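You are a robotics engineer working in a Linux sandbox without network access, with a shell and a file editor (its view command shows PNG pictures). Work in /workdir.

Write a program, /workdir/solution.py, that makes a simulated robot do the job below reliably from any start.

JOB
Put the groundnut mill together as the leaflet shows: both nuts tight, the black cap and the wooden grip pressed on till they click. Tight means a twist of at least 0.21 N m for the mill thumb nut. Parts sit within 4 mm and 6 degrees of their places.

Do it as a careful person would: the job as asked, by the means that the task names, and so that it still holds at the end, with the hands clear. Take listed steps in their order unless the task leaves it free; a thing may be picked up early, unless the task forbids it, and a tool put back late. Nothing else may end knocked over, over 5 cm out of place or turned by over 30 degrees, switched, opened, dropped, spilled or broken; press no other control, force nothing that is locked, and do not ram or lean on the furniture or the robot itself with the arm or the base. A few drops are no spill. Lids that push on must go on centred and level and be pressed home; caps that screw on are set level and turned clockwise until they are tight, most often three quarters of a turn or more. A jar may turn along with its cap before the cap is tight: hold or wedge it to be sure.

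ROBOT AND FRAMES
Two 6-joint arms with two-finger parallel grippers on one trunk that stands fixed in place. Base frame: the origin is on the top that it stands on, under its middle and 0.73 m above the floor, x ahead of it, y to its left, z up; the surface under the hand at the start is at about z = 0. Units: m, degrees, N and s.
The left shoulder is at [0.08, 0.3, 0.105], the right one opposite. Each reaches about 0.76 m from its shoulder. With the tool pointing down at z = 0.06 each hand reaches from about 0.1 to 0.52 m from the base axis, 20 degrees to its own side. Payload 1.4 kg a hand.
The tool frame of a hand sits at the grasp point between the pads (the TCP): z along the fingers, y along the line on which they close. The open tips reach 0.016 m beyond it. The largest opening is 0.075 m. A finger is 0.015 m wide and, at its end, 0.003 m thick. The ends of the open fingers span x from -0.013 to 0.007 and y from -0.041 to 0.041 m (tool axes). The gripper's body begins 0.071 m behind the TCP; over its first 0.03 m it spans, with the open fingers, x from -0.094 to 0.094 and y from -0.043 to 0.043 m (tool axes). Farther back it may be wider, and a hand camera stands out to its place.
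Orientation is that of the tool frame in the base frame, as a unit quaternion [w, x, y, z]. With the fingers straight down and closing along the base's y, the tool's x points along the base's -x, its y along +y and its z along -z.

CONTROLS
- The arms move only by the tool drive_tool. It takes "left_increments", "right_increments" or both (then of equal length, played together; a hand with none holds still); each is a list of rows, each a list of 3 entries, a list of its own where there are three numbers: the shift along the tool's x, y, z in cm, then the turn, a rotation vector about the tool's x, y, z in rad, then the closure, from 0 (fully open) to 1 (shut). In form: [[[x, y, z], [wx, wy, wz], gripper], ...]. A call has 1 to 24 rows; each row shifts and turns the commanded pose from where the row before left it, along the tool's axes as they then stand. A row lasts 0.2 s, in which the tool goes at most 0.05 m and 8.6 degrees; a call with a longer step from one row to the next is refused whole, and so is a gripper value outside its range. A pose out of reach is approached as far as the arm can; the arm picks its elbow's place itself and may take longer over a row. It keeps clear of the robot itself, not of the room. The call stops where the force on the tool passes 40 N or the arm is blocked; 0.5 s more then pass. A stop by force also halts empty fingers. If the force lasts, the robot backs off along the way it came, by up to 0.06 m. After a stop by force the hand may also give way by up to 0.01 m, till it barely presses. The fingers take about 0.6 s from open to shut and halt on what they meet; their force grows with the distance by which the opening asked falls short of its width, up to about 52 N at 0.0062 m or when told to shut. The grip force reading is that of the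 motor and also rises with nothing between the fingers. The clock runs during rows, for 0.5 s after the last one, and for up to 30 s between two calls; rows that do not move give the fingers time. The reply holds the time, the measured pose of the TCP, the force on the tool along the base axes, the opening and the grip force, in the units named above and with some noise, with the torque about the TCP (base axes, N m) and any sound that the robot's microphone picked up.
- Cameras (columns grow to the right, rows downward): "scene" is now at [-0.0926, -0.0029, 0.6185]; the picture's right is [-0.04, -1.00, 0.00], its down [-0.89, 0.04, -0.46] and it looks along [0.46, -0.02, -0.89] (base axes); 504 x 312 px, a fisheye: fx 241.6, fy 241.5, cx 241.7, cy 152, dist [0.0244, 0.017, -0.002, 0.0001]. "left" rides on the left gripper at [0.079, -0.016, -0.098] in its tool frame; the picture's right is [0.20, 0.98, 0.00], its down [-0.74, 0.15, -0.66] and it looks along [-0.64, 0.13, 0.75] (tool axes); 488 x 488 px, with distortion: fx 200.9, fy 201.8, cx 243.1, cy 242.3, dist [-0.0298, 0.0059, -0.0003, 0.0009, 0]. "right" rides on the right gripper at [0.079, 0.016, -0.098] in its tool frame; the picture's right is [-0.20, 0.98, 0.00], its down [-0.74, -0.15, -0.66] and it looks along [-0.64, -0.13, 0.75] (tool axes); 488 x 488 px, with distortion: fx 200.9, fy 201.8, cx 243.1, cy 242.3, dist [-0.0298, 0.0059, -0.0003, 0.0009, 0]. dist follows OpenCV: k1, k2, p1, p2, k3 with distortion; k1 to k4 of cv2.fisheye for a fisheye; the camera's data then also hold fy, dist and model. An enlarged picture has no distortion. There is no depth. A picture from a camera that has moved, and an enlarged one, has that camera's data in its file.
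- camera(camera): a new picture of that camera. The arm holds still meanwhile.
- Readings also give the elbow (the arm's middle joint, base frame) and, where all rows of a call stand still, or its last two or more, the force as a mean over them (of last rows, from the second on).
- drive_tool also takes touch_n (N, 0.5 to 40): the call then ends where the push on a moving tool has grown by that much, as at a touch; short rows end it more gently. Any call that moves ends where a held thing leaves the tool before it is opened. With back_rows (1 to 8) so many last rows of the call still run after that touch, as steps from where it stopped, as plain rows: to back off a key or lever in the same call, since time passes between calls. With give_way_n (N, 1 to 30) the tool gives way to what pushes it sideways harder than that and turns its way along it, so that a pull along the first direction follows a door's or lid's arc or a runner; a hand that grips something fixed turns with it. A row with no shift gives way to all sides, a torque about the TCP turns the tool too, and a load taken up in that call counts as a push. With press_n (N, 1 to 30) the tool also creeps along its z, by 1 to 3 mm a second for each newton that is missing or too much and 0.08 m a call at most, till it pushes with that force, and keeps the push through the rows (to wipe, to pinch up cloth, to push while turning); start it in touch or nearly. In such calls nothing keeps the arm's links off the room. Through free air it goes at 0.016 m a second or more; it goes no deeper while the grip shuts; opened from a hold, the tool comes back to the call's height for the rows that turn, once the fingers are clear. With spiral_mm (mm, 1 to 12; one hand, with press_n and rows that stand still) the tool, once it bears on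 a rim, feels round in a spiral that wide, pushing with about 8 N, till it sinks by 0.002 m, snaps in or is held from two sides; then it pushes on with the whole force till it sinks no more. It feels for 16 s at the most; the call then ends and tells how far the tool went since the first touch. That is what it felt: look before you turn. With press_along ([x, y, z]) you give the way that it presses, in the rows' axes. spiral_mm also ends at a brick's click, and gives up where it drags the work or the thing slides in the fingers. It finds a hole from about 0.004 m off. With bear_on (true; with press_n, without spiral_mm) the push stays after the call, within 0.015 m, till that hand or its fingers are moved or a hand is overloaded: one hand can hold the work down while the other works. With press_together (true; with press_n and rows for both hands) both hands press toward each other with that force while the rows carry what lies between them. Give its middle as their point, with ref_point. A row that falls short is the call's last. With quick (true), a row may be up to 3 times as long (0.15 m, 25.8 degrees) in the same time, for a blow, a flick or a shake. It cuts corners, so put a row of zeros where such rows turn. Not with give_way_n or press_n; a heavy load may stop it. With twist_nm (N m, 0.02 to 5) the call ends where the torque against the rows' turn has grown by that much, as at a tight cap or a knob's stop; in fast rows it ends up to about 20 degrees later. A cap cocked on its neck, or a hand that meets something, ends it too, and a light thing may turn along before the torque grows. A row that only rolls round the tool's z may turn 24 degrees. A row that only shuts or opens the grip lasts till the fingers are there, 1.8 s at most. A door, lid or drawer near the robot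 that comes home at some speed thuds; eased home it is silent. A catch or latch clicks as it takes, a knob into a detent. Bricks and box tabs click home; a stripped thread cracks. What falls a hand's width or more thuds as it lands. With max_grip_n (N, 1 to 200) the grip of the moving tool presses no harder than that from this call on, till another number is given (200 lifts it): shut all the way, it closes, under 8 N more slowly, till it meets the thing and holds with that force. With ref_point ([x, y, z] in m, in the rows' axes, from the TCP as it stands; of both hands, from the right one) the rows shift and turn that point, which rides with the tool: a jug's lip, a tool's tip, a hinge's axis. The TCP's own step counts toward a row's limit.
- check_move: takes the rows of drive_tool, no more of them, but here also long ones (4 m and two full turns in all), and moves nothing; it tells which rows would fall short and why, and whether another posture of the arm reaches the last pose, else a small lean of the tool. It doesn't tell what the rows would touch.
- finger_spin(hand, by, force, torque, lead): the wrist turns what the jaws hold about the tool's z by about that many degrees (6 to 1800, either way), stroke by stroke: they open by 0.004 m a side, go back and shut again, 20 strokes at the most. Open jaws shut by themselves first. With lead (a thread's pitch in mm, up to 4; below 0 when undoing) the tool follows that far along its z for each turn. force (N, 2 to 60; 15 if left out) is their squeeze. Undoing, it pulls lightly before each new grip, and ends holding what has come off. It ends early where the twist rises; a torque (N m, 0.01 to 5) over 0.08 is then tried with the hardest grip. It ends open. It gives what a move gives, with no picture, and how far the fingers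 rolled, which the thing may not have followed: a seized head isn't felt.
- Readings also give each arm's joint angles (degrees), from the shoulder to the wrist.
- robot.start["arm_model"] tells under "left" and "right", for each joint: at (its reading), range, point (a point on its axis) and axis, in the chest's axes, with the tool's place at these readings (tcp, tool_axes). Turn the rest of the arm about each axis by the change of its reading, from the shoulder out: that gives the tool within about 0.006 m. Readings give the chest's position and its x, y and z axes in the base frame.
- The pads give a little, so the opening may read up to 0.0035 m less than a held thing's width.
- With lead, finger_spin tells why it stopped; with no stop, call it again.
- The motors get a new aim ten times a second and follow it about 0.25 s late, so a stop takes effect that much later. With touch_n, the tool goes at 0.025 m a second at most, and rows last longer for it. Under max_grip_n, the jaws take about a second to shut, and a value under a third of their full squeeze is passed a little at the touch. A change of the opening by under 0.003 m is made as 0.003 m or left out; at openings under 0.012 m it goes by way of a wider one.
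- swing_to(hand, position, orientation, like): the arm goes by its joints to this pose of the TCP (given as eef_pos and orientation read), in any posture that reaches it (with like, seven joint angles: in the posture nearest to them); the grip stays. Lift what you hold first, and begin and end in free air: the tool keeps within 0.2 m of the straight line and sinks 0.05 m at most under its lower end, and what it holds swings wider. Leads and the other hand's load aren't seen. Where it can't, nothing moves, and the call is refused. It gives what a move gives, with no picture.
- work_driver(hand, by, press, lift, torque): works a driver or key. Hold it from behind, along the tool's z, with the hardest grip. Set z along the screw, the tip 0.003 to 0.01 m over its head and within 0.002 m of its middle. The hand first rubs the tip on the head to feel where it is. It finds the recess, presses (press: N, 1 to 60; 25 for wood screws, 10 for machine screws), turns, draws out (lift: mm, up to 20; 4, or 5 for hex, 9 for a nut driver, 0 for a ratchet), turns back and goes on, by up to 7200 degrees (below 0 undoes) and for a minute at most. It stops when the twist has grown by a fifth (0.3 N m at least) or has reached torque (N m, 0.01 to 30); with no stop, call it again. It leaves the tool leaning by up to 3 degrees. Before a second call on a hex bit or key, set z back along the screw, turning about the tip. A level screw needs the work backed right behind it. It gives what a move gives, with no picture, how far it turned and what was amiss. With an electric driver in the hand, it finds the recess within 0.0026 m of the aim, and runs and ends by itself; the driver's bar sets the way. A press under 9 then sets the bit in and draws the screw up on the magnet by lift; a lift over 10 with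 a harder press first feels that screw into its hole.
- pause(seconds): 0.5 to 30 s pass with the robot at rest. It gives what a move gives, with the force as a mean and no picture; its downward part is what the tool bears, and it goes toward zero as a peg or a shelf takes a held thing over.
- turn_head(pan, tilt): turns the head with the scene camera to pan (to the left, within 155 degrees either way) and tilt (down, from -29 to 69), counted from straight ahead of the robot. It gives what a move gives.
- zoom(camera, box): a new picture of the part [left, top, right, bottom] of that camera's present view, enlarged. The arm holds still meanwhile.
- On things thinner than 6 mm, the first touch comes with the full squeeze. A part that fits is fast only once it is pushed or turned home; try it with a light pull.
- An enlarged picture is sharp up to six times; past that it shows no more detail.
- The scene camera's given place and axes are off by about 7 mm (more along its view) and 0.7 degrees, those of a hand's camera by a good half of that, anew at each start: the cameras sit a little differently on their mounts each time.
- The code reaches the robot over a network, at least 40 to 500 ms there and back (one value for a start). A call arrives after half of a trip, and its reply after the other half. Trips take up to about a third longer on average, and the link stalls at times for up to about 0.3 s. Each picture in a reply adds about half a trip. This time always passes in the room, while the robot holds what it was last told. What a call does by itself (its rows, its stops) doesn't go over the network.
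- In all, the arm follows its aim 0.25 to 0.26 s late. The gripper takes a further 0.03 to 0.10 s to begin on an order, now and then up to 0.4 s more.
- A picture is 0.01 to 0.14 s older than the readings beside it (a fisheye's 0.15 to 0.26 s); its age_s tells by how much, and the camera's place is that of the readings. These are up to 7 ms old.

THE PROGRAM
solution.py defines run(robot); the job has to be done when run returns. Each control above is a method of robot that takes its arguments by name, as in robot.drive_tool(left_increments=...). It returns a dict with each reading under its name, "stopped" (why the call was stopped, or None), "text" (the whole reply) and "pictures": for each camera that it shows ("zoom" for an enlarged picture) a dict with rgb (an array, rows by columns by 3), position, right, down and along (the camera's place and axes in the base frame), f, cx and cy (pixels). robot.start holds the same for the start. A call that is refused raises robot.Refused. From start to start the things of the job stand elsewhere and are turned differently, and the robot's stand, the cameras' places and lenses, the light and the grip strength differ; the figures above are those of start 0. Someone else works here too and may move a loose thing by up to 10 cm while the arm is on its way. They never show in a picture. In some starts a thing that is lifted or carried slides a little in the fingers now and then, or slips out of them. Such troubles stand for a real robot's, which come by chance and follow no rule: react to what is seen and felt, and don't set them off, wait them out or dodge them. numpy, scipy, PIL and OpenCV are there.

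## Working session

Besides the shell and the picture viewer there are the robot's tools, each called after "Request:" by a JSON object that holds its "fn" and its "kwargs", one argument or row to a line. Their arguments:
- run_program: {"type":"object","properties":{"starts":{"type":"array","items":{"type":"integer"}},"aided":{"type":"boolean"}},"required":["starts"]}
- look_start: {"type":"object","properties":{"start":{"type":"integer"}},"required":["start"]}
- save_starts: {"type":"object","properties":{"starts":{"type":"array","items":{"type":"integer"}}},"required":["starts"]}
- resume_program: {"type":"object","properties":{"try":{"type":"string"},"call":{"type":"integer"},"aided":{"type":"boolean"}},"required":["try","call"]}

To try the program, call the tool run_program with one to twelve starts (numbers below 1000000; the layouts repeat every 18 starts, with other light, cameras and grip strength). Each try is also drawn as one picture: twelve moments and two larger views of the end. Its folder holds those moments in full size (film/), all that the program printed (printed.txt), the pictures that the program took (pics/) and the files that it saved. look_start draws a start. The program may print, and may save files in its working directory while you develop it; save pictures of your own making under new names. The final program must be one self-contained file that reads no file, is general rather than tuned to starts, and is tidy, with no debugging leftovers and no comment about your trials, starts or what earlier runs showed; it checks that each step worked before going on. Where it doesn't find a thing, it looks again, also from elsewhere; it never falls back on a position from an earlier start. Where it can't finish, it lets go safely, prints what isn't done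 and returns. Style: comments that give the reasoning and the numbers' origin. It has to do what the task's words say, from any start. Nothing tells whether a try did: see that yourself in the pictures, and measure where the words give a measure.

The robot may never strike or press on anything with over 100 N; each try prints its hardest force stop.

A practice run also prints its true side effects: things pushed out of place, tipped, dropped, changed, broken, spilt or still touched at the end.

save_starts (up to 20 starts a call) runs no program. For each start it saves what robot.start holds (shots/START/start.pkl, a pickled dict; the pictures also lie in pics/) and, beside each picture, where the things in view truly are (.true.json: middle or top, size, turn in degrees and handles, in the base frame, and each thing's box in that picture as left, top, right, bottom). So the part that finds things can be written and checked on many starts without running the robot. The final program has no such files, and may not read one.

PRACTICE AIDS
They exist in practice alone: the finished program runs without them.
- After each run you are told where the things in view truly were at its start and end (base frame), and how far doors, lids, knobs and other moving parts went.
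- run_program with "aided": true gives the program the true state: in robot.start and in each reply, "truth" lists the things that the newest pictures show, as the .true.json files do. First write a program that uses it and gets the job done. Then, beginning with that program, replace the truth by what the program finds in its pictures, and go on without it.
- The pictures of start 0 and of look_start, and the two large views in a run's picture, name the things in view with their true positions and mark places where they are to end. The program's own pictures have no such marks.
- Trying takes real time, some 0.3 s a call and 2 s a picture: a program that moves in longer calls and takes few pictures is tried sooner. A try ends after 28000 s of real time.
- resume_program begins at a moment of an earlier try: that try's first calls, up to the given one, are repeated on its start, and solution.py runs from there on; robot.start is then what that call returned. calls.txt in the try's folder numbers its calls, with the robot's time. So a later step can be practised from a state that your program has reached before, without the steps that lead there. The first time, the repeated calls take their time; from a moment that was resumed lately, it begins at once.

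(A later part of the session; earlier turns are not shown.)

Request:
{"fn": "run_program", "kwargs": {
  "starts": [200,201,202,203,204,205,206,207,208,209,210,211],
  "aided": true
}}

```text
start 200: the program ran to its end; ended at 2384 s after 991 calls; force stops 0; side effects: none; picture: runs/056_start200/film.png
truly, at the start (base frame, m): paste bowl middle [0.54, 0.321, 0.017], turned -179.0 degrees; mill spindle middle [0.471, -0.21, 0.1], turned -88.0 degrees; lower burr middle [0.226, -0.094, 0.008], turned 85.0 degrees; upper burr middle [0.132, 0.038, 0.011], turned 76.0 degrees; feed worm middle [0.406, 0.242, 0.017], turned -34.0 degrees; mill hopper middle [0.228, 0.261, 0.026], turned -3.0 degrees; bridge bar middle [0.246, 0.108, 0.007], turned -56.0 degrees; spacer collar middle [0.492, -0.099, 0.015], turned 168.0 degrees; mill crank middle [0.519, 0.035, 0.021], turned -82.0 degrees; mill thumb nut middle [0.484, 0.223, 0.01], turned -9.0 degrees; mill thumb nut middle [0.301, -0.038, 0.01], turned 126.0 degrees; spindle cap middle [0.302, -0.127, 0.01], turned -158.0 degrees; crank grip middle [0.091, -0.136, 0.013], turned 83.0 degrees; little burner cap middle [0.475, -0.335, 0.008], turned -90.0 degrees; spindle holder middle [0.471, -0.21, 0.023], turned -88.0 degrees; square pan support middle [0.32, -0.385, 0.023], turned -90.0 degrees
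truly, at the end (base frame, m): paste bowl middle [0.405, 0.071, 0.047], turned 151.0 degrees; mill spindle middle [0.405, 0.07, 0.124], turned -30.0 degrees; lower burr middle [0.405, 0.071, 0.07], turned 125.0 degrees; upper burr middle [0.405, 0.071, 0.088], turned 132.0 degrees; feed worm middle [0.405, 0.07, 0.115], turned 161.0 degrees; mill hopper middle [0.405, 0.07, 0.12], turned -90.0 degrees; bridge bar middle [0.405, 0.07, 0.153], turned -90.0 degrees; spacer collar middle [0.406, 0.069, 0.175], turned -166.0 degrees; mill crank middle [0.406, 0.023, 0.209], turned -90.0 degrees; mill thumb nut middle [0.405, 0.142, 0.169], turned -41.0 degrees; mill thumb nut middle [0.405, -0.002, 0.169], turned 99.0 degrees; spindle cap middle [0.406, 0.068, 0.216], turned -162.0 degrees; crank grip middle [0.406, -0.025, 0.229], turned 173.0 degrees
170 the worm has slipped out of the fingers; 210 the fingertips do not find the table; 218 the fingertips do not find the table; 226 the fingertips do not find the table; 272 the right hand's camera does not make out the stand; 622 the collar has slipped out of the fingers; 685 the crank has slipped out of the fingers; 757 the cap has slipped out of the fingers; 853 the grip has slipped out of the fingers; The mill is together.

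start 201: the program ran to its end; ended at 2531 s after 1110 calls; force stops 0; side effects: none; picture: runs/056_start201/film.png
truly, at the start (base frame, m): paste bowl middle [0.472, 0.343, 0.017], turned -78.0 degrees; mill spindle middle [0.49, -0.079, 0.1], turned -95.0 degrees; lower burr middle [0.313, -0.049, 0.008], turned -95.0 degrees; upper burr middle [0.185, -0.014, 0.011], turned -85.0 degrees; feed worm middle [0.282, 0.119, 0.017], turned 10.0 degrees; mill hopper middle [0.295, 0.369, 0.026], turned -179.0 degrees; bridge bar middle [0.223, 0.22, 0.007], turned 137.0 degrees; spacer collar middle [0.409, -0.097, 0.015], turned 131.0 degrees; mill crank middle [0.517, 0.055, 0.021], turned 73.0 degrees; mill thumb nut middle [0.57, -0.194, 0.01], turned -109.0 degrees; mill thumb nut middle [0.367, -0.185, 0.01], turned 74.0 degrees; spindle cap middle [0.417, -0.195, 0.01], turned -77.0 degrees; crank grip middle [0.492, -0.198, 0.014], turned -99.0 degrees; little burner cap middle [0.475, -0.285, 0.008], turned -90.0 degrees; square pan support middle [0.32, -0.335, 0.023], turned -90.0 degrees; burner crown middle [0.475, -0.38, 0.011], turned -90.0 degrees
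truly, at the end (base frame, m): paste bowl middle [0.406, 0.12, 0.047], turned -97.0 degrees; mill spindle middle [0.405, 0.12, 0.124], turned 30.0 degrees; lower burr middle [0.405, 0.12, 0.07], turned -66.0 degrees; upper burr middle [0.405, 0.12, 0.088], turned -42.0 degrees; feed worm middle [0.405, 0.12, 0.115], turned 30.0 degrees; mill hopper middle [0.405, 0.12, 0.12], turned 90.0 degrees; bridge bar middle [0.405, 0.121, 0.153], turned -90.0 degrees; spacer collar middle [0.405, 0.12, 0.175], turned 165.0 degrees; mill crank middle [0.405, 0.074, 0.209], turned -89.0 degrees; mill thumb nut middle [0.405, 0.048, 0.169], turned -86.0 degrees; mill thumb nut middle [0.405, 0.192, 0.169], turned 99.0 degrees; spindle cap middle [0.405, 0.119, 0.216], turned 54.0 degrees; crank grip middle [0.405, 0.026, 0.23], turned -148.0 degrees
22 the bowl is not where it was; 44 the bowl has slipped out of the fingers; 169 the upper burr has slipped out of the fingers; 221 the worm has slipped out of the fingers; 787 the collar has slipped out of the fingers; 854 the crank has slipped out of the fingers; 864 no arm can bring the crank from where it lies; 865 no arm can bring the crank from where it lies; 866 no arm can bring the crank from where it lies; 934 the cap has slipped out of the fingers; The mill is together.

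start 202: the program ran to its end; ended at 2922 s after 1275 calls; force stops 0; side effects: none; picture: runs/056_start202/film.png
truly, at the start (base frame, m): paste bowl middle [0.406, 0.247, 0.017], turned -85.0 degrees; mill spindle middle [0.471, -0.175, 0.1], turned -87.0 degrees; lower burr middle [0.302, -0.255, 0.008], turned 0.0 degrees; upper burr middle [0.394, -0.276, 0.011], turned 158.0 degrees; feed worm middle [0.228, -0.092, 0.017], turned 117.0 degrees; mill hopper middle [0.24, 0.256, 0.026], turned 4.0 degrees; bridge bar middle [0.159, 0.137, 0.007], turned 158.0 degrees; spacer collar middle [0.07, -0.036, 0.015], turned -109.0 degrees; mill crank middle [0.488, 0.044, 0.021], turned 75.0 degrees; mill thumb nut middle [0.24, 0.001, 0.01], turned 78.0 degrees; mill thumb nut middle [0.359, -0.124, 0.01], turned -127.0 degrees; spindle cap middle [0.184, -0.225, 0.01], turned -28.0 degrees; crank grip middle [0.476, -0.071, 0.014], turned -129.0 degrees; little burner cap middle [0.425, -0.385, 0.008], turned -90.0 degrees; spindle holder middle [0.471, -0.175, 0.023], turned -87.0 degrees; burner crown middle [0.425, -0.48, 0.011], turned -90.0 degrees
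truly, at the end (base frame, m): paste bowl middle [0.356, 0.021, 0.047], turned -104.0 degrees; mill spindle middle [0.354, 0.02, 0.124], turned 90.0 degrees; lower burr middle [0.355, 0.02, 0.07], turned 19.0 degrees; upper burr middle [0.355, 0.02, 0.088], turned 163.0 degrees; feed worm middle [0.355, 0.021, 0.115], turned 95.0 degrees; mill hopper middle [0.355, 0.021, 0.12], turned -90.0 degrees; bridge bar middle [0.355, 0.021, 0.153], turned 90.0 degrees; spacer collar middle [0.354, 0.02, 0.175], turned 173.0 degrees; mill crank middle [0.354, -0.026, 0.209], turned -90.0 degrees; mill thumb nut middle [0.355, -0.052, 0.169], turned 78.0 degrees; mill thumb nut middle [0.355, 0.092, 0.169], turned -147.0 degrees; spindle cap middle [0.354, 0.02, 0.216], turned 133.0 degrees; crank grip middle [0.496, -0.106, 0.013], turned -28.0 degrees
122 the upper burr is not where it was; 171 the worm is not where it was; 194 the worm has slipped out of the fingers; 526 the collar has slipped out of the fingers; 537 no arm can bring the collar from where it lies; 554 the collar could not be lifted: it was out of reach; 600 the crank has slipped out of the fingers; 708 the cap has slipped out of the fingers; 825 the grip has slipped out of the fingers; 843 no arm can bring the grip from where it lies; 848 no arm can bring the grip from where it lies; 852 no arm can bring the grip from where it lies; 895 the grip does not show; 912 no arm can bring the grip from where it lies; 927 no arm can bring the grip from where it lies; 976 the grip does not show; 1014 no arm can bring the grip from where it lies; 1064 the grip does not show; 1116 the grip does not show; 1164 the grip does not show; 1214 the grip does not show; 1272 the grip does not show; Giving up: the grip does not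 show. Not done: grip

start 203: the program ran to its end; ended at 2327 s after 1018 calls; force stops 0; side effects: none; picture: runs/056_start203/film.png
truly, at the start (base frame, m): paste bowl middle [0.423, 0.37, 0.017], turned -111.0 degrees; mill spindle middle [0.478, -0.024, 0.1], turned -80.0 degrees; lower burr middle [0.341, 0.011, 0.008], turned -73.0 degrees; upper burr middle [0.362, -0.147, 0.011], turned -61.0 degrees; feed worm middle [0.503, 0.13, 0.017], turned 10.0 degrees; mill hopper middle [0.246, 0.384, 0.026], turned 56.0 degrees; bridge bar middle [0.215, 0.157, 0.007], turned -110.0 degrees; spacer collar middle [0.471, -0.172, 0.015], turned 10.0 degrees; mill crank middle [0.489, 0.222, 0.021], turned -89.0 degrees; mill thumb nut middle [0.467, 0.08, 0.01], turned 25.0 degrees; mill thumb nut middle [0.163, -0.058, 0.01], turned 113.0 degrees; spindle cap middle [0.261, -0.15, 0.01], turned 55.0 degrees; crank grip middle [0.259, -0.077, 0.014], turned -38.0 degrees; burner crown middle [0.425, -0.33, 0.011], turned -90.0 degrees; little burner cap middle [0.425, -0.235, 0.008], turned -90.0 degrees; square pan support middle [0.27, -0.285, 0.023], turned -90.0 degrees
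truly, at the end (base frame, m): paste bowl middle [0.356, 0.17, 0.047], turned -133.0 degrees; mill spindle middle [0.355, 0.169, 0.124], turned -91.0 degrees; lower burr middle [0.355, 0.17, 0.07], turned -88.0 degrees; upper burr middle [0.355, 0.17, 0.088], turned -18.0 degrees; feed worm middle [0.355, 0.17, 0.115], turned 76.0 degrees; mill hopper middle [0.355, 0.169, 0.12], turned -90.0 degrees; bridge bar middle [0.355, 0.17, 0.153], turned -90.0 degrees; spacer collar middle [0.355, 0.169, 0.175], turned 62.0 degrees; mill crank middle [0.354, 0.122, 0.209], turned -91.0 degrees; mill thumb nut middle [0.355, 0.098, 0.169], turned -48.0 degrees; mill thumb nut middle [0.355, 0.242, 0.169], turned 158.0 degrees; spindle cap middle [0.355, 0.168, 0.216], turned 45.0 degrees; crank grip middle [0.354, 0.074, 0.229], turned -100.0 degrees
266 the bridge has slipped out of the fingers; 361 the nut has slipped out of the fingers; 616 the collar has slipped out of the fingers; 700 the crank has slipped out of the fingers; 781 the cap has slipped out of the fingers; 796 the cap lies otherwise than it seemed; The mill is together.

start 204: the program ran to its end; ended at 1637 s after 584 calls; force stops 0; side effects: none; picture: runs/056_start204/film.png
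truly, at the start (base frame, m): paste bowl middle [0.436, 0.328, 0.017], turned 32.0 degrees; mill spindle middle [0.53, -0.145, 0.1], turned -90.0 degrees; lower burr middle [0.247, -0.056, 0.008], turned -74.0 degrees; upper burr middle [0.575, -0.286, 0.011], turned 78.0 degrees; feed worm middle [0.461, -0.096, 0.017], turned 172.0 degrees; mill hopper middle [0.211, 0.229, 0.026], turned 54.0 degrees; bridge bar middle [0.178, 0.049, 0.007], turned 3.0 degrees; spacer collar middle [0.351, -0.139, 0.015], turned -44.0 degrees; mill crank middle [0.368, -0.078, 0.021], turned -172.0 degrees; mill thumb nut middle [0.266, -0.126, 0.01], turned -14.0 degrees; mill thumb nut middle [0.105, -0.023, 0.01], turned 53.0 degrees; spindle cap middle [0.41, -0.219, 0.01], turned 174.0 degrees; crank grip middle [0.101, -0.098, 0.013], turned 179.0 degrees; little burner cap middle [0.475, -0.335, 0.008], turned -90.0 degrees; square pan support middle [0.32, -0.385, 0.023], turned -90.0 degrees; burner crown middle [0.475, -0.43, 0.011], turned -90.0 degrees
truly, at the end (base frame, m): paste bowl middle [0.406, 0.071, 0.047], turned 0.0 degrees; mill spindle middle [0.405, 0.068, 0.124], turned -78.0 degrees; lower burr middle [0.405, 0.069, 0.07], turned -46.0 degrees; upper burr middle [0.405, 0.068, 0.088], turned 38.0 degrees; feed worm middle [0.492, -0.092, 0.012], turned 107.0 degrees; mill hopper middle [0.211, 0.229, 0.026], turned 54.0 degrees; bridge bar middle [0.178, 0.049, 0.007], turned 3.0 degrees; spacer collar middle [0.351, -0.139, 0.015], turned -44.0 degrees; mill crank middle [0.368, -0.078, 0.021], turned -172.0 degrees; mill thumb nut middle [0.266, -0.126, 0.01], turned -14.0 degrees; mill thumb nut middle [0.105, -0.023, 0.01], turned 53.0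 degrees; spindle cap middle [0.41, -0.219, 0.01], turned 174.0 degrees; crank grip middle [0.101, -0.098, 0.013], turned 179.0 degrees
99 the spindle binds on its way down; 160 the upper burr is not where it was; 185 the upper burr has slipped out of the fingers; 253 the worm has slipped out of the fingers; 281 the worm has slipped out of the fingers; 291 no arm can bring the worm from where it lies; 292 no arm can bring the worm from where it lies; 293 no arm can bring the worm from where it lies; 332 the worm does not show; 342 no arm can bring the worm from where it lies; 352 no arm can bring the worm from where it lies; 389 the worm does not show; 428 the worm does not show; 479 the worm does not show; 492 no arm can bring the worm from where it lies; 538 the worm does not show; 582 the worm does not show; Giving up: the worm does not show. Not done: worm, hopper, bridge, nut, nut, collar, crank, cap, grip

start 205: the program ran to its end; ended at 2031 s after 1047 calls; force stops 0; side effects: none; picture: runs/056_start205/film.png
truly, at the start (base frame, m): paste bowl middle [0.486, 0.328, 0.017], turned -54.0 degrees; mill spindle middle [0.53, -0.115, 0.1], turned -88.0 degrees; lower burr middle [0.345, -0.094, 0.008], turned 8.0 degrees; upper burr middle [0.166, -0.015, 0.011], turned -20.0 degrees; feed worm middle [0.458, -0.143, 0.017], turned -91.0 degrees; mill hopper middle [0.248, 0.302, 0.026], turned 6.0 degrees; bridge bar middle [0.167, 0.099, 0.007], turned 16.0 degrees; spacer collar middle [0.461, -0.096, 0.015], turned 93.0 degrees; mill crank middle [0.526, 0.156, 0.021], turned -60.0 degrees; mill thumb nut middle [0.248, -0.124, 0.01], turned -176.0 degrees; mill thumb nut middle [0.587, -0.271, 0.01], turned -170.0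 degrees; spindle cap middle [0.291, -0.245, 0.01], turned 84.0 degrees; crank grip middle [0.343, -0.19, 0.014], turned -144.0 degrees; little burner cap middle [0.475, -0.335, 0.008], turned -90.0 degrees; square pan support middle [0.32, -0.385, 0.023], turned -90.0 degrees; burner crown middle [0.475, -0.43, 0.011], turned -90.0 degrees
truly, at the end (base frame, m): paste bowl middle [0.397, 0.074, 0.047], turned -69.0 degrees; mill spindle middle [0.397, 0.074, 0.124], turned -87.0 degrees; lower burr middle [0.396, 0.074, 0.07], turned 33.0 degrees; upper burr middle [0.396, 0.074, 0.088], turned 17.0 degrees; feed worm middle [0.397, 0.074, 0.115], turned -86.0 degrees; mill hopper middle [0.397, 0.075, 0.12], turned -84.0 degrees; bridge bar middle [0.397, 0.074, 0.153], turned 95.0 degrees; spacer collar middle [0.397, 0.073, 0.175], turned 132.0 degrees; mill crank middle [0.401, 0.027, 0.209], turned -86.0 degrees; mill thumb nut middle [0.404, 0.002, 0.169], turned -168.0 degrees; mill thumb nut middle [0.39, 0.146, 0.169], turned -89.0 degrees; spindle cap middle [0.398, 0.073, 0.216], turned 69.0 degrees; crank grip middle [0.404, -0.021, 0.229], turned 163.0 degrees
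193 the worm has slipped out of the fingers; 282 the bridge has slipped out of the fingers; 363 the nut has slipped out of the fingers; 371 the nut is not where it was; 660 the collar has slipped out of the fingers; 723 the crank has slipped out of the fingers; 744 the fingers closed to 0 mm on the crank; 834 the cap has slipped out of the fingers; The mill is together.

start 206: the program ran to its end; ended at 1764 s after 540 calls; force stops 0; side effects: none; picture: runs/056_start206/film.png
truly, at the start (base frame, m): paste bowl middle [0.485, 0.282, 0.017], turned -143.0 degrees; mill spindle middle [0.525, -0.12, 0.1], turned -95.0 degrees; lower burr middle [0.198, 0.106, 0.008], turned 29.0 degrees; upper burr middle [0.204, -0.15, 0.011], turned 6.0 degrees; feed worm middle [0.498, 0.041, 0.017], turned -94.0 degrees; mill hopper middle [0.22, 0.269, 0.026], turned 58.0 degrees; bridge bar middle [0.22, -0.013, 0.007], turned 20.0 degrees; spacer collar middle [0.358, -0.201, 0.015], turned -161.0 degrees; mill crank middle [0.547, 0.088, 0.021], turned -88.0 degrees; mill thumb nut middle [0.415, -0.187, 0.01], turned 92.0 degrees; mill thumb nut middle [0.438, -0.091, 0.01], turned -77.0 degrees; spindle cap middle [0.295, -0.208, 0.01], turned -94.0 degrees; crank grip middle [0.507, -0.226, 0.014], turned 69.0 degrees; little burner cap middle [0.475, -0.335, 0.008], turned -90.0 degrees; square pan support middle [0.32, -0.385, 0.023], turned -90.0 degrees; burner crown middle [0.475, -0.43, 0.011], turned -90.0 degrees
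truly, at the end (base frame, m): paste bowl middle [0.405, 0.071, 0.047], turned -163.0 degrees; mill spindle middle [0.403, 0.071, 0.124], turned -68.0 degrees; lower burr middle [0.405, 0.07, 0.07], turned 137.0 degrees; upper burr middle [0.404, 0.071, 0.088], turned 34.0 degrees; feed worm middle [0.493, 0.042, 0.017], turned -93.0 degrees; mill hopper middle [0.22, 0.269, 0.026], turned 58.0 degrees; bridge bar middle [0.22, -0.013, 0.007], turned 20.0 degrees; spacer collar middle [0.358, -0.201, 0.015], turned -161.0 degrees; mill crank middle [0.547, 0.088, 0.021], turned -88.0 degrees; mill thumb nut middle [0.415, -0.187, 0.01], turned 92.0 degrees; mill thumb nut middle [0.438, -0.091, 0.01], turned -77.0 degrees; spindle cap middle [0.295, -0.208, 0.01], turned -94.0 degrees; crank grip middle [0.507, -0.226, 0.014], turned 69.0 degrees
36 the worm has slipped out of the fingers; 151 the upper burr has slipped out of the fingers; 204 no arm can bring the worm from where it lies; 205 no arm can bring the worm from where it lies; 206 no arm can bring the worm from where it lies; 216 no arm can bring the worm from where it lies; 258 the worm does not show; 272 no arm can bring the worm from where it lies; 283 no arm can bring the worm from where it lies; 330 the worm does not show; 372 the worm does not show; 416 the worm does not show; 459 the worm does not show; 469 no arm can bring the worm from where it lies; 509 the worm does not show; 538 no arm can bring the worm from where it lies; Giving up: no arm can bring the worm from where it lies. Not done: worm, hopper, bridge, nut, nut, collar, crank, cap, grip

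start 207: the program ran to its end; ended at 2259 s after 932 calls; force stops 0; side effects: none; picture: runs/056_start207/film.png
truly, at the start (base frame, m): paste bowl middle [0.428, 0.279, 0.017], turned 67.0 degrees; mill spindle middle [0.383, -0.245, 0.1], turned -117.0 degrees; lower burr middle [0.115, -0.143, 0.008], turned 173.0 degrees; upper burr middle [0.394, -0.134, 0.011], turned -115.0 degrees; feed worm middle [0.186, 0.127, 0.017], turned 166.0 degrees; mill hopper middle [0.259, 0.27, 0.026], turned 91.0 degrees; bridge bar middle [0.152, -0.003, 0.007], turned 99.0 degrees; spacer collar middle [0.265, -0.117, 0.015], turned -1.0 degrees; mill crank middle [0.402, 0.168, 0.021], turned -9.0 degrees; mill thumb nut middle [0.475, 0.051, 0.01], turned 77.0 degrees; mill thumb nut middle [0.26, -0.29, 0.01], turned -61.0 degrees; spindle cap middle [0.491, -0.287, 0.01], turned -21.0 degrees; crank grip middle [0.284, -0.181, 0.014], turned -168.0 degrees; spindle holder middle [0.383, -0.245, 0.023], turned -123.0 degrees; little burner cap middle [0.425, -0.385, 0.008], turned -90.0 degrees; burner crown middle [0.425, -0.48, 0.011], turned -90.0 degrees
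truly, at the end (base frame, m): paste bowl middle [0.356, 0.021, 0.047], turned 37.0 degrees; mill spindle middle [0.355, 0.019, 0.124], turned -91.0 degrees; lower burr middle [0.355, 0.019, 0.07], turned -144.0 degrees; upper burr middle [0.355, 0.02, 0.088], turned -119.0 degrees; feed worm middle [0.355, 0.02, 0.115], turned 151.0 degrees; mill hopper middle [0.355, 0.019, 0.12], turned 90.0 degrees; bridge bar middle [0.355, 0.02, 0.153], turned 90.0 degrees; spacer collar middle [0.356, 0.019, 0.175], turned 1.0 degrees; mill crank middle [0.355, -0.028, 0.209], turned -91.0 degrees; mill thumb nut middle [0.355, -0.052, 0.169], turned 85.0 degrees; mill thumb nut middle [0.355, 0.092, 0.169], turned 8.0 degrees; spindle cap middle [0.356, 0.018, 0.216], turned 128.0 degrees; crank grip middle [0.355, -0.076, 0.229], turned -135.0 degrees
168 the worm has slipped out of the fingers; 227 the hopper has slipped out of the fingers; 282 the bridge has slipped out of the fingers; 359 the nut has slipped out of the fingers; 612 the collar has slipped out of the fingers; 672 the crank has slipped out of the fingers; 740 the cap has slipped out of the fingers; 752 the cap is the other way round; The mill is together.

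start 208: the program ran to its end; ended at 2126 s after 963 calls; force stops 0; side effects: none; picture: runs/056_start208/film.png
truly, at the start (base frame, m): paste bowl middle [0.463, 0.531, 0.017], turned 78.0 degrees; mill spindle middle [0.521, 0.027, 0.1], turned -80.0 degrees; lower burr middle [0.23, 0.159, 0.008], turned 179.0 degrees; upper burr middle [0.204, 0.249, 0.011], turned 75.0 degrees; feed worm middle [0.404, -0.02, 0.017], turned 65.0 degrees; mill hopper middle [0.157, 0.476, 0.026], turned 85.0 degrees; bridge bar middle [0.232, 0.33, 0.007], turned -172.0 degrees; spacer collar middle [0.221, 0.038, 0.015], turned -146.0 degrees; mill crank middle [0.458, 0.415, 0.021], turned 172.0 degrees; mill thumb nut middle [0.306, 0.104, 0.01], turned -126.0 degrees; mill thumb nut middle [0.53, 0.113, 0.01], turned 22.0 degrees; spindle cap middle [0.198, -0.018, 0.01], turned 143.0 degrees; crank grip middle [0.084, 0.116, 0.013], turned 175.0 degrees; mill stand middle [0.405, 0.27, 0.089], turned -90.0 degrees; burner crown middle [0.475, -0.23, 0.011], turned -90.0 degrees; one-ring cooker middle [0.448, -0.42, 0.04], turned -90.0 degrees
truly, at the end (base frame, m): paste bowl middle [0.405, 0.268, 0.047], turned 48.0 degrees; mill spindle middle [0.404, 0.27, 0.124], turned 30.0 degrees; lower burr middle [0.405, 0.271, 0.07], turned 112.0 degrees; upper burr middle [0.405, 0.271, 0.088], turned 95.0 degrees; feed worm middle [0.404, 0.271, 0.115], turned 154.0 degrees; mill hopper middle [0.404, 0.271, 0.12], turned -90.0 degrees; bridge bar middle [0.404, 0.271, 0.153], turned -90.0 degrees; spacer collar middle [0.404, 0.27, 0.175], turned -102.0 degrees; mill crank middle [0.404, 0.224, 0.209], turned -90.0 degrees; mill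 thumb nut middle [0.405, 0.198, 0.169], turned -113.0 degrees; mill thumb nut middle [0.405, 0.342, 0.169], turned 102.0 degrees; spindle cap middle [0.404, 0.269, 0.216], turned -88.0 degrees; crank grip middle [0.404, 0.176, 0.23], turned -170.0 degrees
91 the lower burr has slipped out of the fingers; 203 the worm is not where it was; 227 the worm has slipped out of the fingers; 285 the hopper has slipped out of the fingers; 617 the collar has slipped out of the fingers; 673 the crank has slipped out of the fingers; 688 the crank lies otherwise than it seemed; 736 the cap has slipped out of the fingers; 859 the grip has slipped out of the fingers; The mill is together.

start 209: the program ran to its end; ended at 1749 s after 552 calls; force stops 0; side effects: none; picture: runs/056_start209/film.png
truly, at the start (base frame, m): paste bowl middle [0.411, 0.241, 0.017], turned -88.0 degrees; mill spindle middle [0.448, -0.272, 0.1], turned -87.0 degrees; lower burr middle [0.181, -0.175, 0.008], turned 170.0 degrees; upper burr middle [0.244, -0.279, 0.011], turned -8.0 degrees; feed worm middle [0.298, -0.104, 0.017], turned -23.0 degrees; mill hopper middle [0.186, 0.196, 0.026], turned -3.0 degrees; bridge bar middle [0.144, 0.039, 0.007], turned -115.0 degrees; spacer collar middle [0.299, 0.037, 0.015], turned -134.0 degrees; mill crank middle [0.527, 0.059, 0.021], turned -102.0 degrees; mill thumb nut middle [0.469, -0.146, 0.01], turned -159.0 degrees; mill thumb nut middle [0.371, -0.267, 0.01], turned -88.0 degrees; spindle cap middle [0.547, -0.059, 0.01], turned 8.0 degrees; crank grip middle [0.238, -0.024, 0.014], turned -19.0 degrees; spindle holder middle [0.448, -0.272, 0.023], turned -87.0 degrees; square pan support middle [0.32, -0.435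, 0.023], turned -90.0 degrees; little burner cap middle [0.475, -0.385, 0.008], turned -90.0 degrees
truly, at the end (base frame, m): paste bowl middle [0.405, 0.021, 0.047], turned -97.0 degrees; mill spindle middle [0.405, 0.02, 0.124], turned -37.0 degrees; lower burr middle [0.405, 0.021, 0.07], turned -165.0 degrees; upper burr middle [0.405, 0.02, 0.088], turned 46.0 degrees; feed worm middle [0.267, -0.125, 0.012], turned -150.0 degrees; mill hopper middle [0.186, 0.196, 0.026], turned -3.0 degrees; bridge bar middle [0.144, 0.039, 0.007], turned -115.0 degrees; spacer collar middle [0.299, 0.037, 0.015], turned -134.0 degrees; mill crank middle [0.527, 0.059, 0.021], turned -102.0 degrees; mill thumb nut middle [0.469, -0.146, 0.01], turned -159.0 degrees; mill thumb nut middle [0.371, -0.267, 0.01], turned -88.0 degrees; spindle cap middle [0.547, -0.059, 0.01], turned 8.0 degrees; crank grip middle [0.238, -0.024, 0.014], turned -19.0 degrees
216 the worm is not on the mill; 253 the worm is not where it was; 297 the worm does not show; 340 no arm can bring the worm from where it lies; 341 no arm can bring the worm from where it lies; 342 no arm can bring the worm from where it lies; 354 no arm can bring the worm from where it lies; 402 the worm does not show; 419 no arm can bring the worm from where it lies; 465 the worm does not show; 518 the worm does not show; 541 the worm lies otherwise than it seemed; 546 the worm is not where it was; 547 there is no free way for the right arm; Giving up: there is no free way for the right arm. Not done: worm, hopper, bridge, nut, nut, collar, crank, cap, grip
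548 there is no free way for the right arm; 550 there is no free way for the right arm; 552 there is no free way for the right arm; The hands could not be taken clear.

start 210: the program ran to its end; ended at 2284 s after 1087 calls; force stops 0; side effects: none; picture: runs/056_start210/film.png
truly, at the start (base frame, m): paste bowl middle [0.477, 0.326, 0.017], turned -121.0 degrees; mill spindle middle [0.528, -0.113, 0.1], turned -87.0 degrees; lower burr middle [0.339, -0.196, 0.008], turned -26.0 degrees; upper burr middle [0.248, -0.164, 0.011], turned -90.0 degrees; feed worm middle [0.322, -0.108, 0.017], turned -17.0 degrees; mill hopper middle [0.219, 0.302, 0.026], turned 168.0 degrees; bridge bar middle [0.229, 0.086, 0.007], turned 141.0 degrees; spacer collar middle [0.49, -0.223, 0.015], turned -56.0 degrees; mill crank middle [0.516, 0.17, 0.021], turned -71.0 degrees; mill thumb nut middle [0.108, 0.029, 0.01], turned -21.0 degrees; mill thumb nut middle [0.613, -0.209, 0.01], turned 25.0 degrees; spindle cap middle [0.416, -0.127, 0.01], turned 133.0 degrees; crank grip middle [0.27, -0.035, 0.014], turned -29.0 degrees; little burner cap middle [0.475, -0.335, 0.008], turned -90.0 degrees; square pan support middle [0.32, -0.385, 0.023], turned -90.0 degrees; burner crown middle [0.475, -0.43, 0.011], turned -90.0 degrees
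truly, at the end (base frame, m): paste bowl middle [0.405, 0.071, 0.047], turned -160.0 degrees; mill spindle middle [0.405, 0.07, 0.124], turned -91.0 degrees; lower burr middle [0.405, 0.07, 0.07], turned 1.0 degrees; upper burr middle [0.405, 0.071, 0.088], turned -44.0 degrees; feed worm middle [0.405, 0.07, 0.115], turned -140.0 degrees; mill hopper middle [0.406, 0.071, 0.12], turned 90.0 degrees; bridge bar middle [0.405, 0.07, 0.153], turned 90.0 degrees; spacer collar middle [0.405, 0.069, 0.175], turned 21.0 degrees; mill crank middle [0.406, 0.023, 0.209], turned -89.0 degrees; mill thumb nut middle [0.405, 0.142, 0.169], turned 35.0 degrees; mill thumb nut middle [0.405, -0.002, 0.169], turned -4.0 degrees; spindle cap middle [0.405, 0.068, 0.216], turned 142.0 degrees; crank grip middle [0.406, -0.025, 0.229], turned -109.0 degrees
169 the worm has slipped out of the fingers; 342 the nut has slipped out of the fingers; 656 the collar has slipped out of the fingers; 766 the crank has slipped out of the fingers; 776 no arm can bring the crank from where it lies; 777 no arm can bring the crank from where it lies; 778 no arm can bring the crank from where it lies; 788 there is no room for the left arm where it is to go; 789 no arm can bring the crank from where it lies; 852 the cap has slipped out of the fingers; 864 the cap is the other way round; The mill is together.

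start 211: the program ran to its end; ended at 3136 s after 1485 calls; force stops 0; side effects: none; picture: runs/056_start211/film.png
truly, at the start (base frame, m): paste bowl middle [0.497, 0.353, 0.017], turned 142.0 degrees; mill spindle middle [0.484, -0.051, 0.1], turned -94.0 degrees; lower burr middle [0.123, 0.064, 0.008], turned 23.0 degrees; upper burr middle [0.354, -0.127, 0.011], turned -169.0 degrees; feed worm middle [0.21, 0.091, 0.017], turned -77.0 degrees; mill hopper middle [0.294, 0.343, 0.026], turned -150.0 degrees; bridge bar middle [0.28, 0.156, 0.007], turned 95.0 degrees; spacer collar middle [0.59, -0.206, 0.015], turned 46.0 degrees; mill crank middle [0.56, 0.172, 0.021], turned -85.0 degrees; mill thumb nut middle [0.403, -0.053, 0.01], turned 106.0 degrees; mill thumb nut middle [0.172, -0.09, 0.01], turned 38.0 degrees; spindle cap middle [0.307, -0.216, 0.01], turned -30.0 degrees; crank grip middle [0.273, -0.096, 0.014], turned 82.0 degrees; square pan support middle [0.32, -0.335, 0.023], turned -90.0 degrees; little burner cap middle [0.475, -0.285, 0.008], turned -90.0 degrees; burner crown middle [0.475, -0.38, 0.011], turned -90.0 degrees
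truly, at the end (base frame, m): paste bowl middle [0.406, 0.119, 0.047], turned 97.0 degrees; mill spindle middle [0.405, 0.12, 0.124], turned -92.0 degrees; lower burr middle [0.405, 0.121, 0.07], turned 112.0 degrees; upper burr middle [0.405, 0.121, 0.088], turned -131.0 degrees; feed worm middle [0.405, 0.12, 0.115], turned -23.0 degrees; mill hopper middle [0.406, 0.12, 0.12], turned 89.0 degrees; bridge bar middle [0.405, 0.12, 0.153], turned 89.0 degrees; spacer collar middle [0.405, 0.12, 0.175], turned 76.0 degrees; mill crank middle [0.405, 0.073, 0.209], turned -90.0 degrees; mill thumb nut middle [0.406, 0.192, 0.169], turned 80.0 degrees; mill thumb nut middle [0.405, 0.048, 0.169], turned 53.0 degrees; spindle cap middle [0.405, 0.119, 0.216], turned -11.0 degrees; crank grip middle [0.405, 0.025, 0.229], turned 157.0 degrees
37 the bowl has slipped out of the fingers; 217 the upper burr has slipped out of the fingers; 232 the upper burr lies otherwise than it seemed; 288 the worm has slipped out of the fingers; 345 the hopper has slipped out of the fingers; 401 the bridge has slipped out of the fingers; 787 the nut does not get tight; 1153 the collar has slipped out of the fingers; 1236 the crank has slipped out of the fingers; 1309 the cap has slipped out of the fingers; The mill is together.
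```

```bash
cd /workdir/dev; W=230 ./lg 056_start209 170 345 '  drive|get_bearings|see_hold|travel|   sag|learn|TRUTH' | head -70
```

```text
[175] second_eye stand sup 0.69 d [-0.11 0.01 0.44] r [0.08 0.07 0. ]
[175] see_lean peg sup 0.59 d [-0.01 0.03 0.02] r [-2.21 0.47 0. ]
[175] see_lean peg sup 0.35 d [-0.06 0.06 0.04] r [-0.33 -0.85 0. ]
[175] see_lean peg sup 0.59 d [-0. 0.03 0.02] r [-2.21 0.46 -0. ]
[175] see_lean peg sup 0.59 d [0.01 0.02 0.02] r [-2.21 0.46 -0. ]
[175] see_lean peg sup 0.59 d [-0. 0.03 0.02] r [-2.21 0.47 0. ]
[175] PEG [ 1.38 6.66 -0.12] TRUE [406, 23, 124] yaw -38 tilt 2
[175] OBS worm [ -0.64 -6.61 219.46] lean [-0.37 0.47] yaw 60.0 TRUE [406, 20, 236] yaw -6 tilt 1
[180] second_eye stand sup 0.69 d [-0.1 0.01 0.43] r [0.08 0.07 0. ]
[180] see_lean peg sup 0.57 d [ 0.05 -0. -0.03] r [-2.27 1.42 -0. ]
[180] see_lean peg sup 0.36 d [0.03 0.01 0.04] r [-0.28 -0.08 0. ]
[180] see_lean peg sup 0.57 d [ 0.05 -0. -0.03] r [-2.27 1.42 0. ]
[180] see_lean peg sup 0.57 d [ 0.05 -0. -0.03] r [-2.27 1.42 -0. ]
[180] see_lean peg sup 0.57 d [ 0.05 -0. -0.03] r [-2.27 1.42 -0. ]
[180] PEG [ 4.32 6.8 -0.21] TRUE [406, 23, 124] yaw -38 tilt 2
[180] OBS worm [ -4. -7.49 222.58] lean [ 0.03 -2.16] yaw 59.5 TRUE [408, 25, 238] yaw -7 tilt 2
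[184] second_eye stand sup 0.70 d [-0.15 0.01 0.44] r [0.09 0.07 0. ]
[184] see_lean peg sup 0.54 d [ 0.07 0.02 -0.05] r [-2.29 2.06 0. ]
[184] see_lean peg sup 0.34 d [ 0.13 -0.06 -0.03] r [-0.1 0.25 0. ]
[184] see_lean peg sup 0.54 d [ 0.07 0.02 -0.05] r [-2.29 2.06 -0. ]
[184] see_lean peg sup 0.54 d [ 0.07 0.02 -0.05] r [-2.29 2.06 -0. ]
[184] see_lean peg sup 0.54 d [ 0.07 0.02 -0.05] r [-2.29 2.05 0. ]
[184] PEG [ 6.24 6.88 -0.3 ] TRUE [406, 23, 124] yaw -38 tilt 2
[184] OBS worm [ -3.3 -4.66 223.15] lean [-0.2 -0.07] yaw 60.1 TRUE [412, 33, 236] yaw -6 tilt 0
[190] second_eye stand sup 0.69 d [-0.17 0.02 0.46] r [0.08 0.07 0. ]
[190] see_lean peg sup 0.51 d [ 0.05 -0.03 -0.03] r [-1.89 1.24 0. ]
[190] see_lean peg sup 0.31 d [ 0.04 -0.09 -0.15] r [ 0.48 -0.72 -0. ]
[190] see_lean peg sup 0.51 d [ 0.05 -0.03 -0.03] r [-1.89 1.24 0. ]
[190] see_lean peg sup 0.51 d [ 0.05 -0.03 -0.03] r [-1.89 1.24 -0. ]
[190] see_lean peg sup 0.51 d [ 0.05 -0.03 -0.03] r [-1.89 1.24 0. ]
[190] PEG [ 3.76 5.64 -0.16] TRUE [405, 23, 124] yaw -38 tilt 2
[190] OBS worm [ 1.33 3.35 219.43] lean [-1.19 -0.29] yaw 59.6 TRUE [416, 39, 233] yaw -6 tilt 1
[194] second_eye stand sup 0.70 d [-0.12 0.02 0.44] r [0.08 0.07 0. ]
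[194] see_lean peg sup 0.54 d [ 0.04 0. -0.03] r [-2.47 1.59 -0. ]
[194] see_lean peg sup 0.32 d [0. 0.05 0. ] r [-0.08 -0.27 -0. ]
[194] see_lean peg sup 0.55 d [ 0.04 0.01 -0.03] r [-2.47 1.59 -0. ]
[194] see_lean peg sup 0.54 d [ 0.04 0. -0.03] r [-2.47 1.59 -0. ]
[194] see_lean peg sup 0.54 d [ 0.04 0.02 -0.03] r [-2.46 1.59 0. ]
[194] PEG [ 4.82 7.41 -0.26] TRUE [406, 23, 124] yaw -38 tilt 3
[194] OBS worm [ -2.07 0.16 220.79] lean [ 0.14 -0.1 ] yaw 60.1 TRUE [414, 38, 234] yaw -6 tilt 1
[200] second_eye stand sup 0.69 d [-0.05 0.01 0.41] r [ 0.08 0.07 -0. ]
[200] see_lean peg sup 0.55 d [ 0.06 0.02 -0.08] r [-2.14 1.66 -0. ]
[200] see_lean peg sup 0.33 d [ 0.01 -0. 0.08] r [0.04 0.01 0. ]
[200] see_lean peg sup 0.55 d [ 0.06 0.02 -0.08] r [-2.13 1.66 0. ]
[200] see_lean peg sup 0.55 d [ 0.06 0.02 -0.09] r [-2.14 1.66 0. ]
[200] see_lean peg sup 0.55 d [ 0.06 0.02 -0.08] r [-2.14 1.66 0. ]
[200] PEG [ 5.04 6.42 -0.27] TRUE [406, 23, 124] yaw -38 tilt 2
[200] OBS worm [ 2.38 3.8 219.13] lean [0.16 0.52] yaw 60.3 TRUE [417, 38, 233] yaw -6 tilt 2
[207] second_eye stand sup 0.69 d [-0.1 0.01 0.41] r [0.08 0.07 0. ]
[207] see_lean peg sup 0.47 d [ 0.13 -0.02 0.02] r [-0.3 1.81 -0. ]
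[207] see_lean peg sup 0.47 d [ 0.13 -0.02 0.02] r [-0.3 1.81 -0. ]
[207] see_lean peg sup 0.47 d [ 0.13 -0.02 0.02] r [-0.3 1.81 0. ]
[207] see_lean peg sup 0.47 d [ 0.13 -0.02 0.02] r [-0.3 1.81 0. ]
[207] see_lean peg sup 0.47 d [ 0.13 -0.02 0.02] r [-0.3 1.81 0. ]
[207] PEG [ 5.56 0.88 -0.07] TRUE [405, 21, 124] yaw -37 tilt 0
[207] OBS worm [ 0.29 2.19 212.15] lean [ 1.98 -0.23] yaw 61.3 TRUE [414, 34, 226] yaw -6 tilt 2
[210] OBS worm [ 11.31 12.17 128.6 ] lean [-0.34 1.65] yaw 58.5 TRUE [416, 32, 146] yaw -8 tilt 1
[210] LOWERED True -3.4
[215] second_eye stand sup 0.70 d [-0.16 0.01 0.43] r [0.08 0.07 0.01]
[216] second_eye stand sup 0.70 d [-0.18 0.01 0.48] r [0.08 0.08 0. ]
[216] RISE worm ABSENT TRUE [482, 307, 12] yaw -54 tilt 90
[216] TROUBLE the worm is not on the mill 
[224] SURVEY [396.85 20.04] [('holder', [440, -271]), ('hopper', [178, 196]), ('crank', [519, 59]), ('bridge', [137, 39]), ('nut', [363, -267]), ('nut', [461, -145]), ('grip', [231, -24]), ('collar', [291, 37]), ('cap', [538, -59]
[224] === TAKE worm left merit 0.70 at [473.78 307.52 12.07] head 35 tilt 24 -> head -60 tilt 24 pt [ 0. 0. 22.] twist 0 skew 0 [ 251.5 -115.28]
[227] sight worm sup 0.71 d [-3.5 -0.22 -2.32] r [ 0.02 -0.03 0.89]
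[228] reconsider worm sup 0.70 d [0.03 0.04 0.08] r [-0.01 0.01 -0.05]
[228] reconsider worm sup 0.23 d [-1.31 -2.94 -0.04] r [-0.07 -0.02 0.02]
[228] reconsider worm sup 0.70 d [-0.02 -0.03 0.04] r [-0.01 0.01 -0.02]
[228] reconsider worm sup 0.21 d [-1.05 -1.28 -0.61] r [-0.3 0.04 -0.04]
[230] sight worm sup 0.65 d [ 0.08 1.36 -0.2 ] r [-0.07 0.1 0.09]
```

```bash
cd /workdir/dev; W=200 ./lg 056_start211 470 800 'get_bearings|see_hold|travel|   sag|learn|TRUTH' | awk 'NR<50 || NR%9==0' | head -90
```

```text
[470] drive l 4 {'touch_n': 25} [396.2 -61.9 30.6] F [0 1 3] M [ 0.07 0.1 -0.05] o 47.7 g 0 
[471] sight nut sup 0.50 d [-1.24 -0.97 -0.31] r [ 0.05 -0.01 -0. ]
[471] sight nut sup 0.40 d [-1.56 -0.85 -0.18] r [-0.12 -0.28 -0.03]
[471] sight nut sup 0.37 d [-0.87 -1.09 -0.46] r [ 0.08 -0.17 -0.11]
[472] drive l 2 [395.6 -61.7 25.7] F [-4 6 1] M [ 0.05 0.03 -0.04] o 47.7 g 0 
[473] drive l 2 [395.2 -62. 25.8] F [-2 3 2] M [ 0.01 0.04 -0.11] o 47.7 g 0 
[474] drive l 2 [394.7 -62.4 25.9] F [1 0 1] M [ 0.04 0.02 -0.08] o 47.7 g 0 
[475] drive l 2 [394.6 -62.5 25.9] F [0 2 1] M [ 0.03 0.03 -0.1 ] o 47.7 g 0 
[476] drive l 1 [394.7 -62.1 26. ] F [ 2 -2 1] M [ 0.07 0.05 -0.09] o 28.8 g 53 
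[477] drive l 7 [392.1 -58.4 79. ] F [ 0 0 -4] M [-0.02 -0.07 -0.04] o 28.8 g 53 
[479] drive l 24 [403.4 190.7 221.1] F [ 6 -2 4] M [0.04 0.08 0.09] o 28.8 g 53 
[480] drive l 2 [405.6 190. 217.7] F [ 6 -2 4] M [0.04 0.09 0.07] o 28.8 g 54 
[481] OBS nut [ 2.78 72.14 193.98] lean [-0.21 0.11] yaw -20.9 TRUE [408, 192, 203] yaw 115 tilt 1 [172, -90, 10] yaw 38 tilt 0
[482] drive l 3 [402.5 189.9 205.5] F [-2 2 -4] M [ 0.02 0.06 -0.07] o 28.8 g 53 
[484] second_eye stand sup 0.66 d [ 0.56 -0.09 0. ] r [ 0.05 0.06 -0.04]
[484] see_peg peg sup 0.68 d [0.2 0.02 0.1 ] r [ 0. 0. -0.]
[484] PEG [0.2 0.02 0.1 ] TRUE [405, 121, 124] yaw -72 tilt 0
[484] OBS nut [ 0.82 72.79 181.5 ] lean [-0.15 0.28] yaw -20.5 TRUE [405, 193, 192] yaw 115 tilt 1 [172, -90, 10] yaw 38 tilt 0
[485] drive l 4 [402.8 189.8 197.5] F [-1 -1 3] M [0.06 0.07 0.01] o 28.8 g 53 
[487] second_eye stand sup 0.66 d [ 0.44 -0.09 -0.02] r [ 0.05 0.05 -0.05]
[487] see_peg peg sup 0.55 d [ 0.23 -0.02 -0. ] r [-0. 0. -0.]
[487] PEG [ 0.23 -0.02 0. ] TRUE [405, 121, 124] yaw -72 tilt 0
[487] OBS nut [ -0.12 72.49 174.69] lean [ 0.93 -0.26] yaw -20.2 TRUE [405, 193, 184] yaw 116 tilt 0 [172, -90, 10] yaw 38 tilt 0
[488] drive l 4 [402.9 188.5 192.1] F [-4 3 -3] M [ 0.04 0.05 -0.08] o 28.8 g 53 
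[490] second_eye stand sup 0.67 d [ 0.49 -0.09 -0.03] r [ 0.05 0.06 -0.05]
[490] see_peg peg sup 0.51 d [-0.02 -0.06 -0. ] r [ 0. -0. 0.]
[490] PEG [-0.02 -0.06 -0. ] TRUE [405, 121, 124] yaw -72 tilt 0
[490] OBS nut [ -0.04 71.98 169.27] lean [ 2.38 -0.34] yaw -20.1 TRUE [405, 192, 179] yaw 116 tilt 1 [172, -90, 10] yaw 38 tilt 0
[491] drive l 3 {'touch_n': 12} [402.3 189.2 191.4] F [ 5 -1 4] M [-0.11 0.28 0.06] o 28.8 g 53 
[492] OBS nut [ -0.48 72.14 167.93] lean [ 0.95 -0.5 ] yaw -20.2 TRUE [405, 192, 177] yaw 116 tilt 0 [172, -90, 10] yaw 38 tilt 0
[492] LOWERED True -0.1
[493] drive l 1 [404.3 190.1 191.9] F [ 5 -1 4] M [-0.02 0.12 0.03] o 46.8 g 0 
[494] drive l 4 [402.3 190.6 213.3] F [-6 2 -4] M [-0.1 -0.06 0.03] o 46.8 g 0 
[495] drive l 7 [341.3 145.2 263.4] F [ 4 -1 2] M [-0.02 -0.07 -0.06] o 46.8 g 0 
[496] RISE nut 7.1 sup 0.71 TRUE [405, 192, 177] yaw 116 tilt 0 [172, -90, 10] yaw 38 tilt 0
[496] SWIVEL left 119 30
[497] drive l 4 [342.5 144.6 266.5] F [-4 1 -6] M [0.01 0.01 0.06] o 46.8 g 0 
[498] RISE nut 6.9 sup 0.67 TRUE [405, 192, 177] yaw 116 tilt 0 [172, -90, 10] yaw 38 tilt 0
[499] drive l 8 [406.7 189.9 223.2] F [-3 0 -1] M [0.04 0.1 0.03] o 44.0 g 0 
[501] drive l 3 [403.7 191.9 204. ] F [ 4 -1 3] M [ 0. 0.04 -0.06] o 44.0 g 0 
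[502] drive l 2 [404.6 190.6 205.3] F [-4 3 -3] M [ 0. 0.05 -0.08] o 44.0 g 0 
[503] drive l 2 [404.5 190.6 205.6] F [4 0 1] M [-0.01 0.03 -0.07] o 44.0 g 0 
[504] drive l 2 [404. 190.4 206. ] F [ 5 -2 3] M [ 0.05 0.01 -0.1 ] o 44.0 g 0 
[506] drive l 3 [400.2 187.7 191.8] F [ 5 -2 3] M [0.07 0.07 0.02] o 44.0 g 0 
[507] drive l 2 [402.5 187.8 194. ] F [0 0 2] M [0.05 0.04 0.05] o 44.0 g 0 
[508] drive l 2 [402.5 187.9 194.1] F [ 1 -1 2] M [0.07 0.06 0.05] o 44.0 g 0 
[509] drive l 2 [401.7 188.8 194. ] F [ 5 -3 4] M [0.02 0.03 0.07] o 44.0 g 0 
[511] drive l 11 [401.3 187.6 191.2] F [-5 4 -4] M [-0.06 0. -0.04] o 44.0 g 0 
[512] drive l 2 [402. 184.7 190.9] F [-5 5 -4] M [-0.06 0.04 -0.11] o 44.0 g 0 
[517] drive l 20 [402.3 183.5 191.2] F [-4 4 -4] M [-0.06 -0.02 -0.09] o 44.0 g 0 
[526] drive l 19 {'twist_nm': 0.25} [405.7 192.2 189.6] F [-5 -2 0] M [0.05 0.05 0.11] o 28.8 g 53 
[535] drive l 20 [403.2 185.6 187.3] F [-5 5 -4] M [-0.09 -0.01 -0.06] o 44.0 g 0 
[544] drive l 19 {'twist_nm': 0.25} [405.6 193.1 185.7] F [-3 -2 0] M [0.21 0.21 0.11] o 27.0 g 53 
[553] drive l 20 [402.3 183.8 183.6] F [-4 3 -2] M [-0.07 -0.02 -0.08] o 44.0 g 0 
[562] drive l 6 [403.4 183.7 183.1] F [-5 4 -5] M [-0.05 -0.01 -0.1 ] o 44.0 g 0 
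[571] drive l 2 [403.8 184.6 182.8] F [-6 4 -4] M [-0.04 0.04 -0.06] o 44.0 g 0 
[580] drive l 5 [404. 184.9 182.4] F [-6 4 -4] M [-0.07 0.01 -0.08] o 44.3 g 0 
[589] drive l 6 [406.1 182.5 185.2] F [-6 5 -4] M [-0.06 0.01 -0.07] o 44.0 g 0 
[598] drive l 6 [403.1 183.5 184.2] F [3 0 2] M [-0.11 -0.01 -0.08] o 44.0 g 0 
[607] drive l 5 [403.5 183.7 185.2] F [-5 3 -4] M [-0.03 0.01 -0.07] o 44.0 g 0 
[616] drive l 24 {'twist_nm': 0.45} [403.9 186.9 186. ] F [-6 4 -5] M [-0.27 -0.24 -0.27] o 27.0 g 53 11 (left hand): the torque grew by the amount asked 
[625] drive l 5 [401.9 185.2 184.4] F [-5 4 -2] M [-0.02 0. -0.07] o 44.0 g 0 
[634] drive l 24 {'twist_nm': 0.45} [404.4 187. 186. ] F [-5 4 -4] M [-0.19 -0.23 -0.18] o 27.0 g 53 11 (left hand): the torque grew by the amount asked 
[643] drive l 24 {'twist_nm': 0.45} [403.7 186.7 186. ] F [-6 5 -3] M [-0.23 -0.25 -0.22] o 27.0 g 53 11 (left hand): the torque grew by the amount asked 
[652] drive l 2 [402.1 185.1 184.7] F [-6 4 -4] M [-0.06 -0.02 -0.09] o 44.0 g 0 
[661] drive l 5 [402.9 183.9 185.2] F [-5 4 -5] M [-0.04 -0.02 -0.07] o 44.0 g 0 
[670] drive l 5 [403.5 183.4 185.1] F [-6 5 -4] M [-0.06 0. -0.08] o 44.0 g 0 
[679] drive l 5 [403.5 184.2 183. ] F [-5 4 -5] M [-0.02 0. -0.08] o 44.0 g 0 
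[688] drive l 5 [402.2 186.2 183.6] F [-4 3 -4] M [-0.04 -0.02 -0.07] o 44.0 g 0 
[697] drive l 5 [403.3 184.3 183.6] F [-5 4 -4] M [-0.07 -0.03 -0.06] o 44.0 g 0 
[706] drive l 24 {'twist_nm': 0.45} [403.5 186.6 185.3] F [-6 3 -2] M [-0.04 -0.19 0.02] o 27.0 g 53 11 (left hand): the torque grew by the amount asked 
[715] drive l 5 [403.3 184.7 183.4] F [-5 3 -4] M [-0.05 -0.01 -0.04] o 44.3 g 0 
[724] drive l 2 [402.1 185.4 184.6] F [-5 3 -4] M [-0.06 -0.02 -0.04] o 44.0 g 0 
[733] drive l 7 [402.6 184.7 183.3] F [1 0 1] M [-0.07 0.01 -0.06] o 44.0 g 0 
[742] drive l 7 [403.4 185.5 184.1] F [-3 4 -2] M [-0.06 -0.02 -0.04] o 44.0 g 0 
[751] drive l 2 [402.6 185.1 185. ] F [-6 3 -4] M [-0.02 -0.02 -0.1 ] o 44.0 g 0 
[760] drive l 24 {'twist_nm': 0.45} [403.5 186.6 185.7] F [-2 1 0] M [0.08 0.01 0.05] o 27.3 g 53 12 (left hand): the torque grew by the amount asked 
[769] drive l 24 {'twist_nm': 0.45} [404.7 186.7 186.4] F [-6 3 -4] M [-0.18 -0.19 -0.17] o 27.0 g 53 13 (left hand): the torque grew by the amount asked 
[778] drive l 7 [402.6 181.7 184.3] F [3 0 2] M [-0.04 -0.01 -0.04] o 44.3 g 0 
[787] drive l 24 {'twist_nm': 0.45} [404.3 186.5 186. ] F [-5 4 -5] M [-0.23 -0.19 -0.28] o 27.0 g 44 13 (left hand): the torque grew by the amount asked 
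[795] drive l 1 [405.7 189.2 218. ] F [2 0 2] M [0.02 0.06 0.07] o 44.0 g 0 
```

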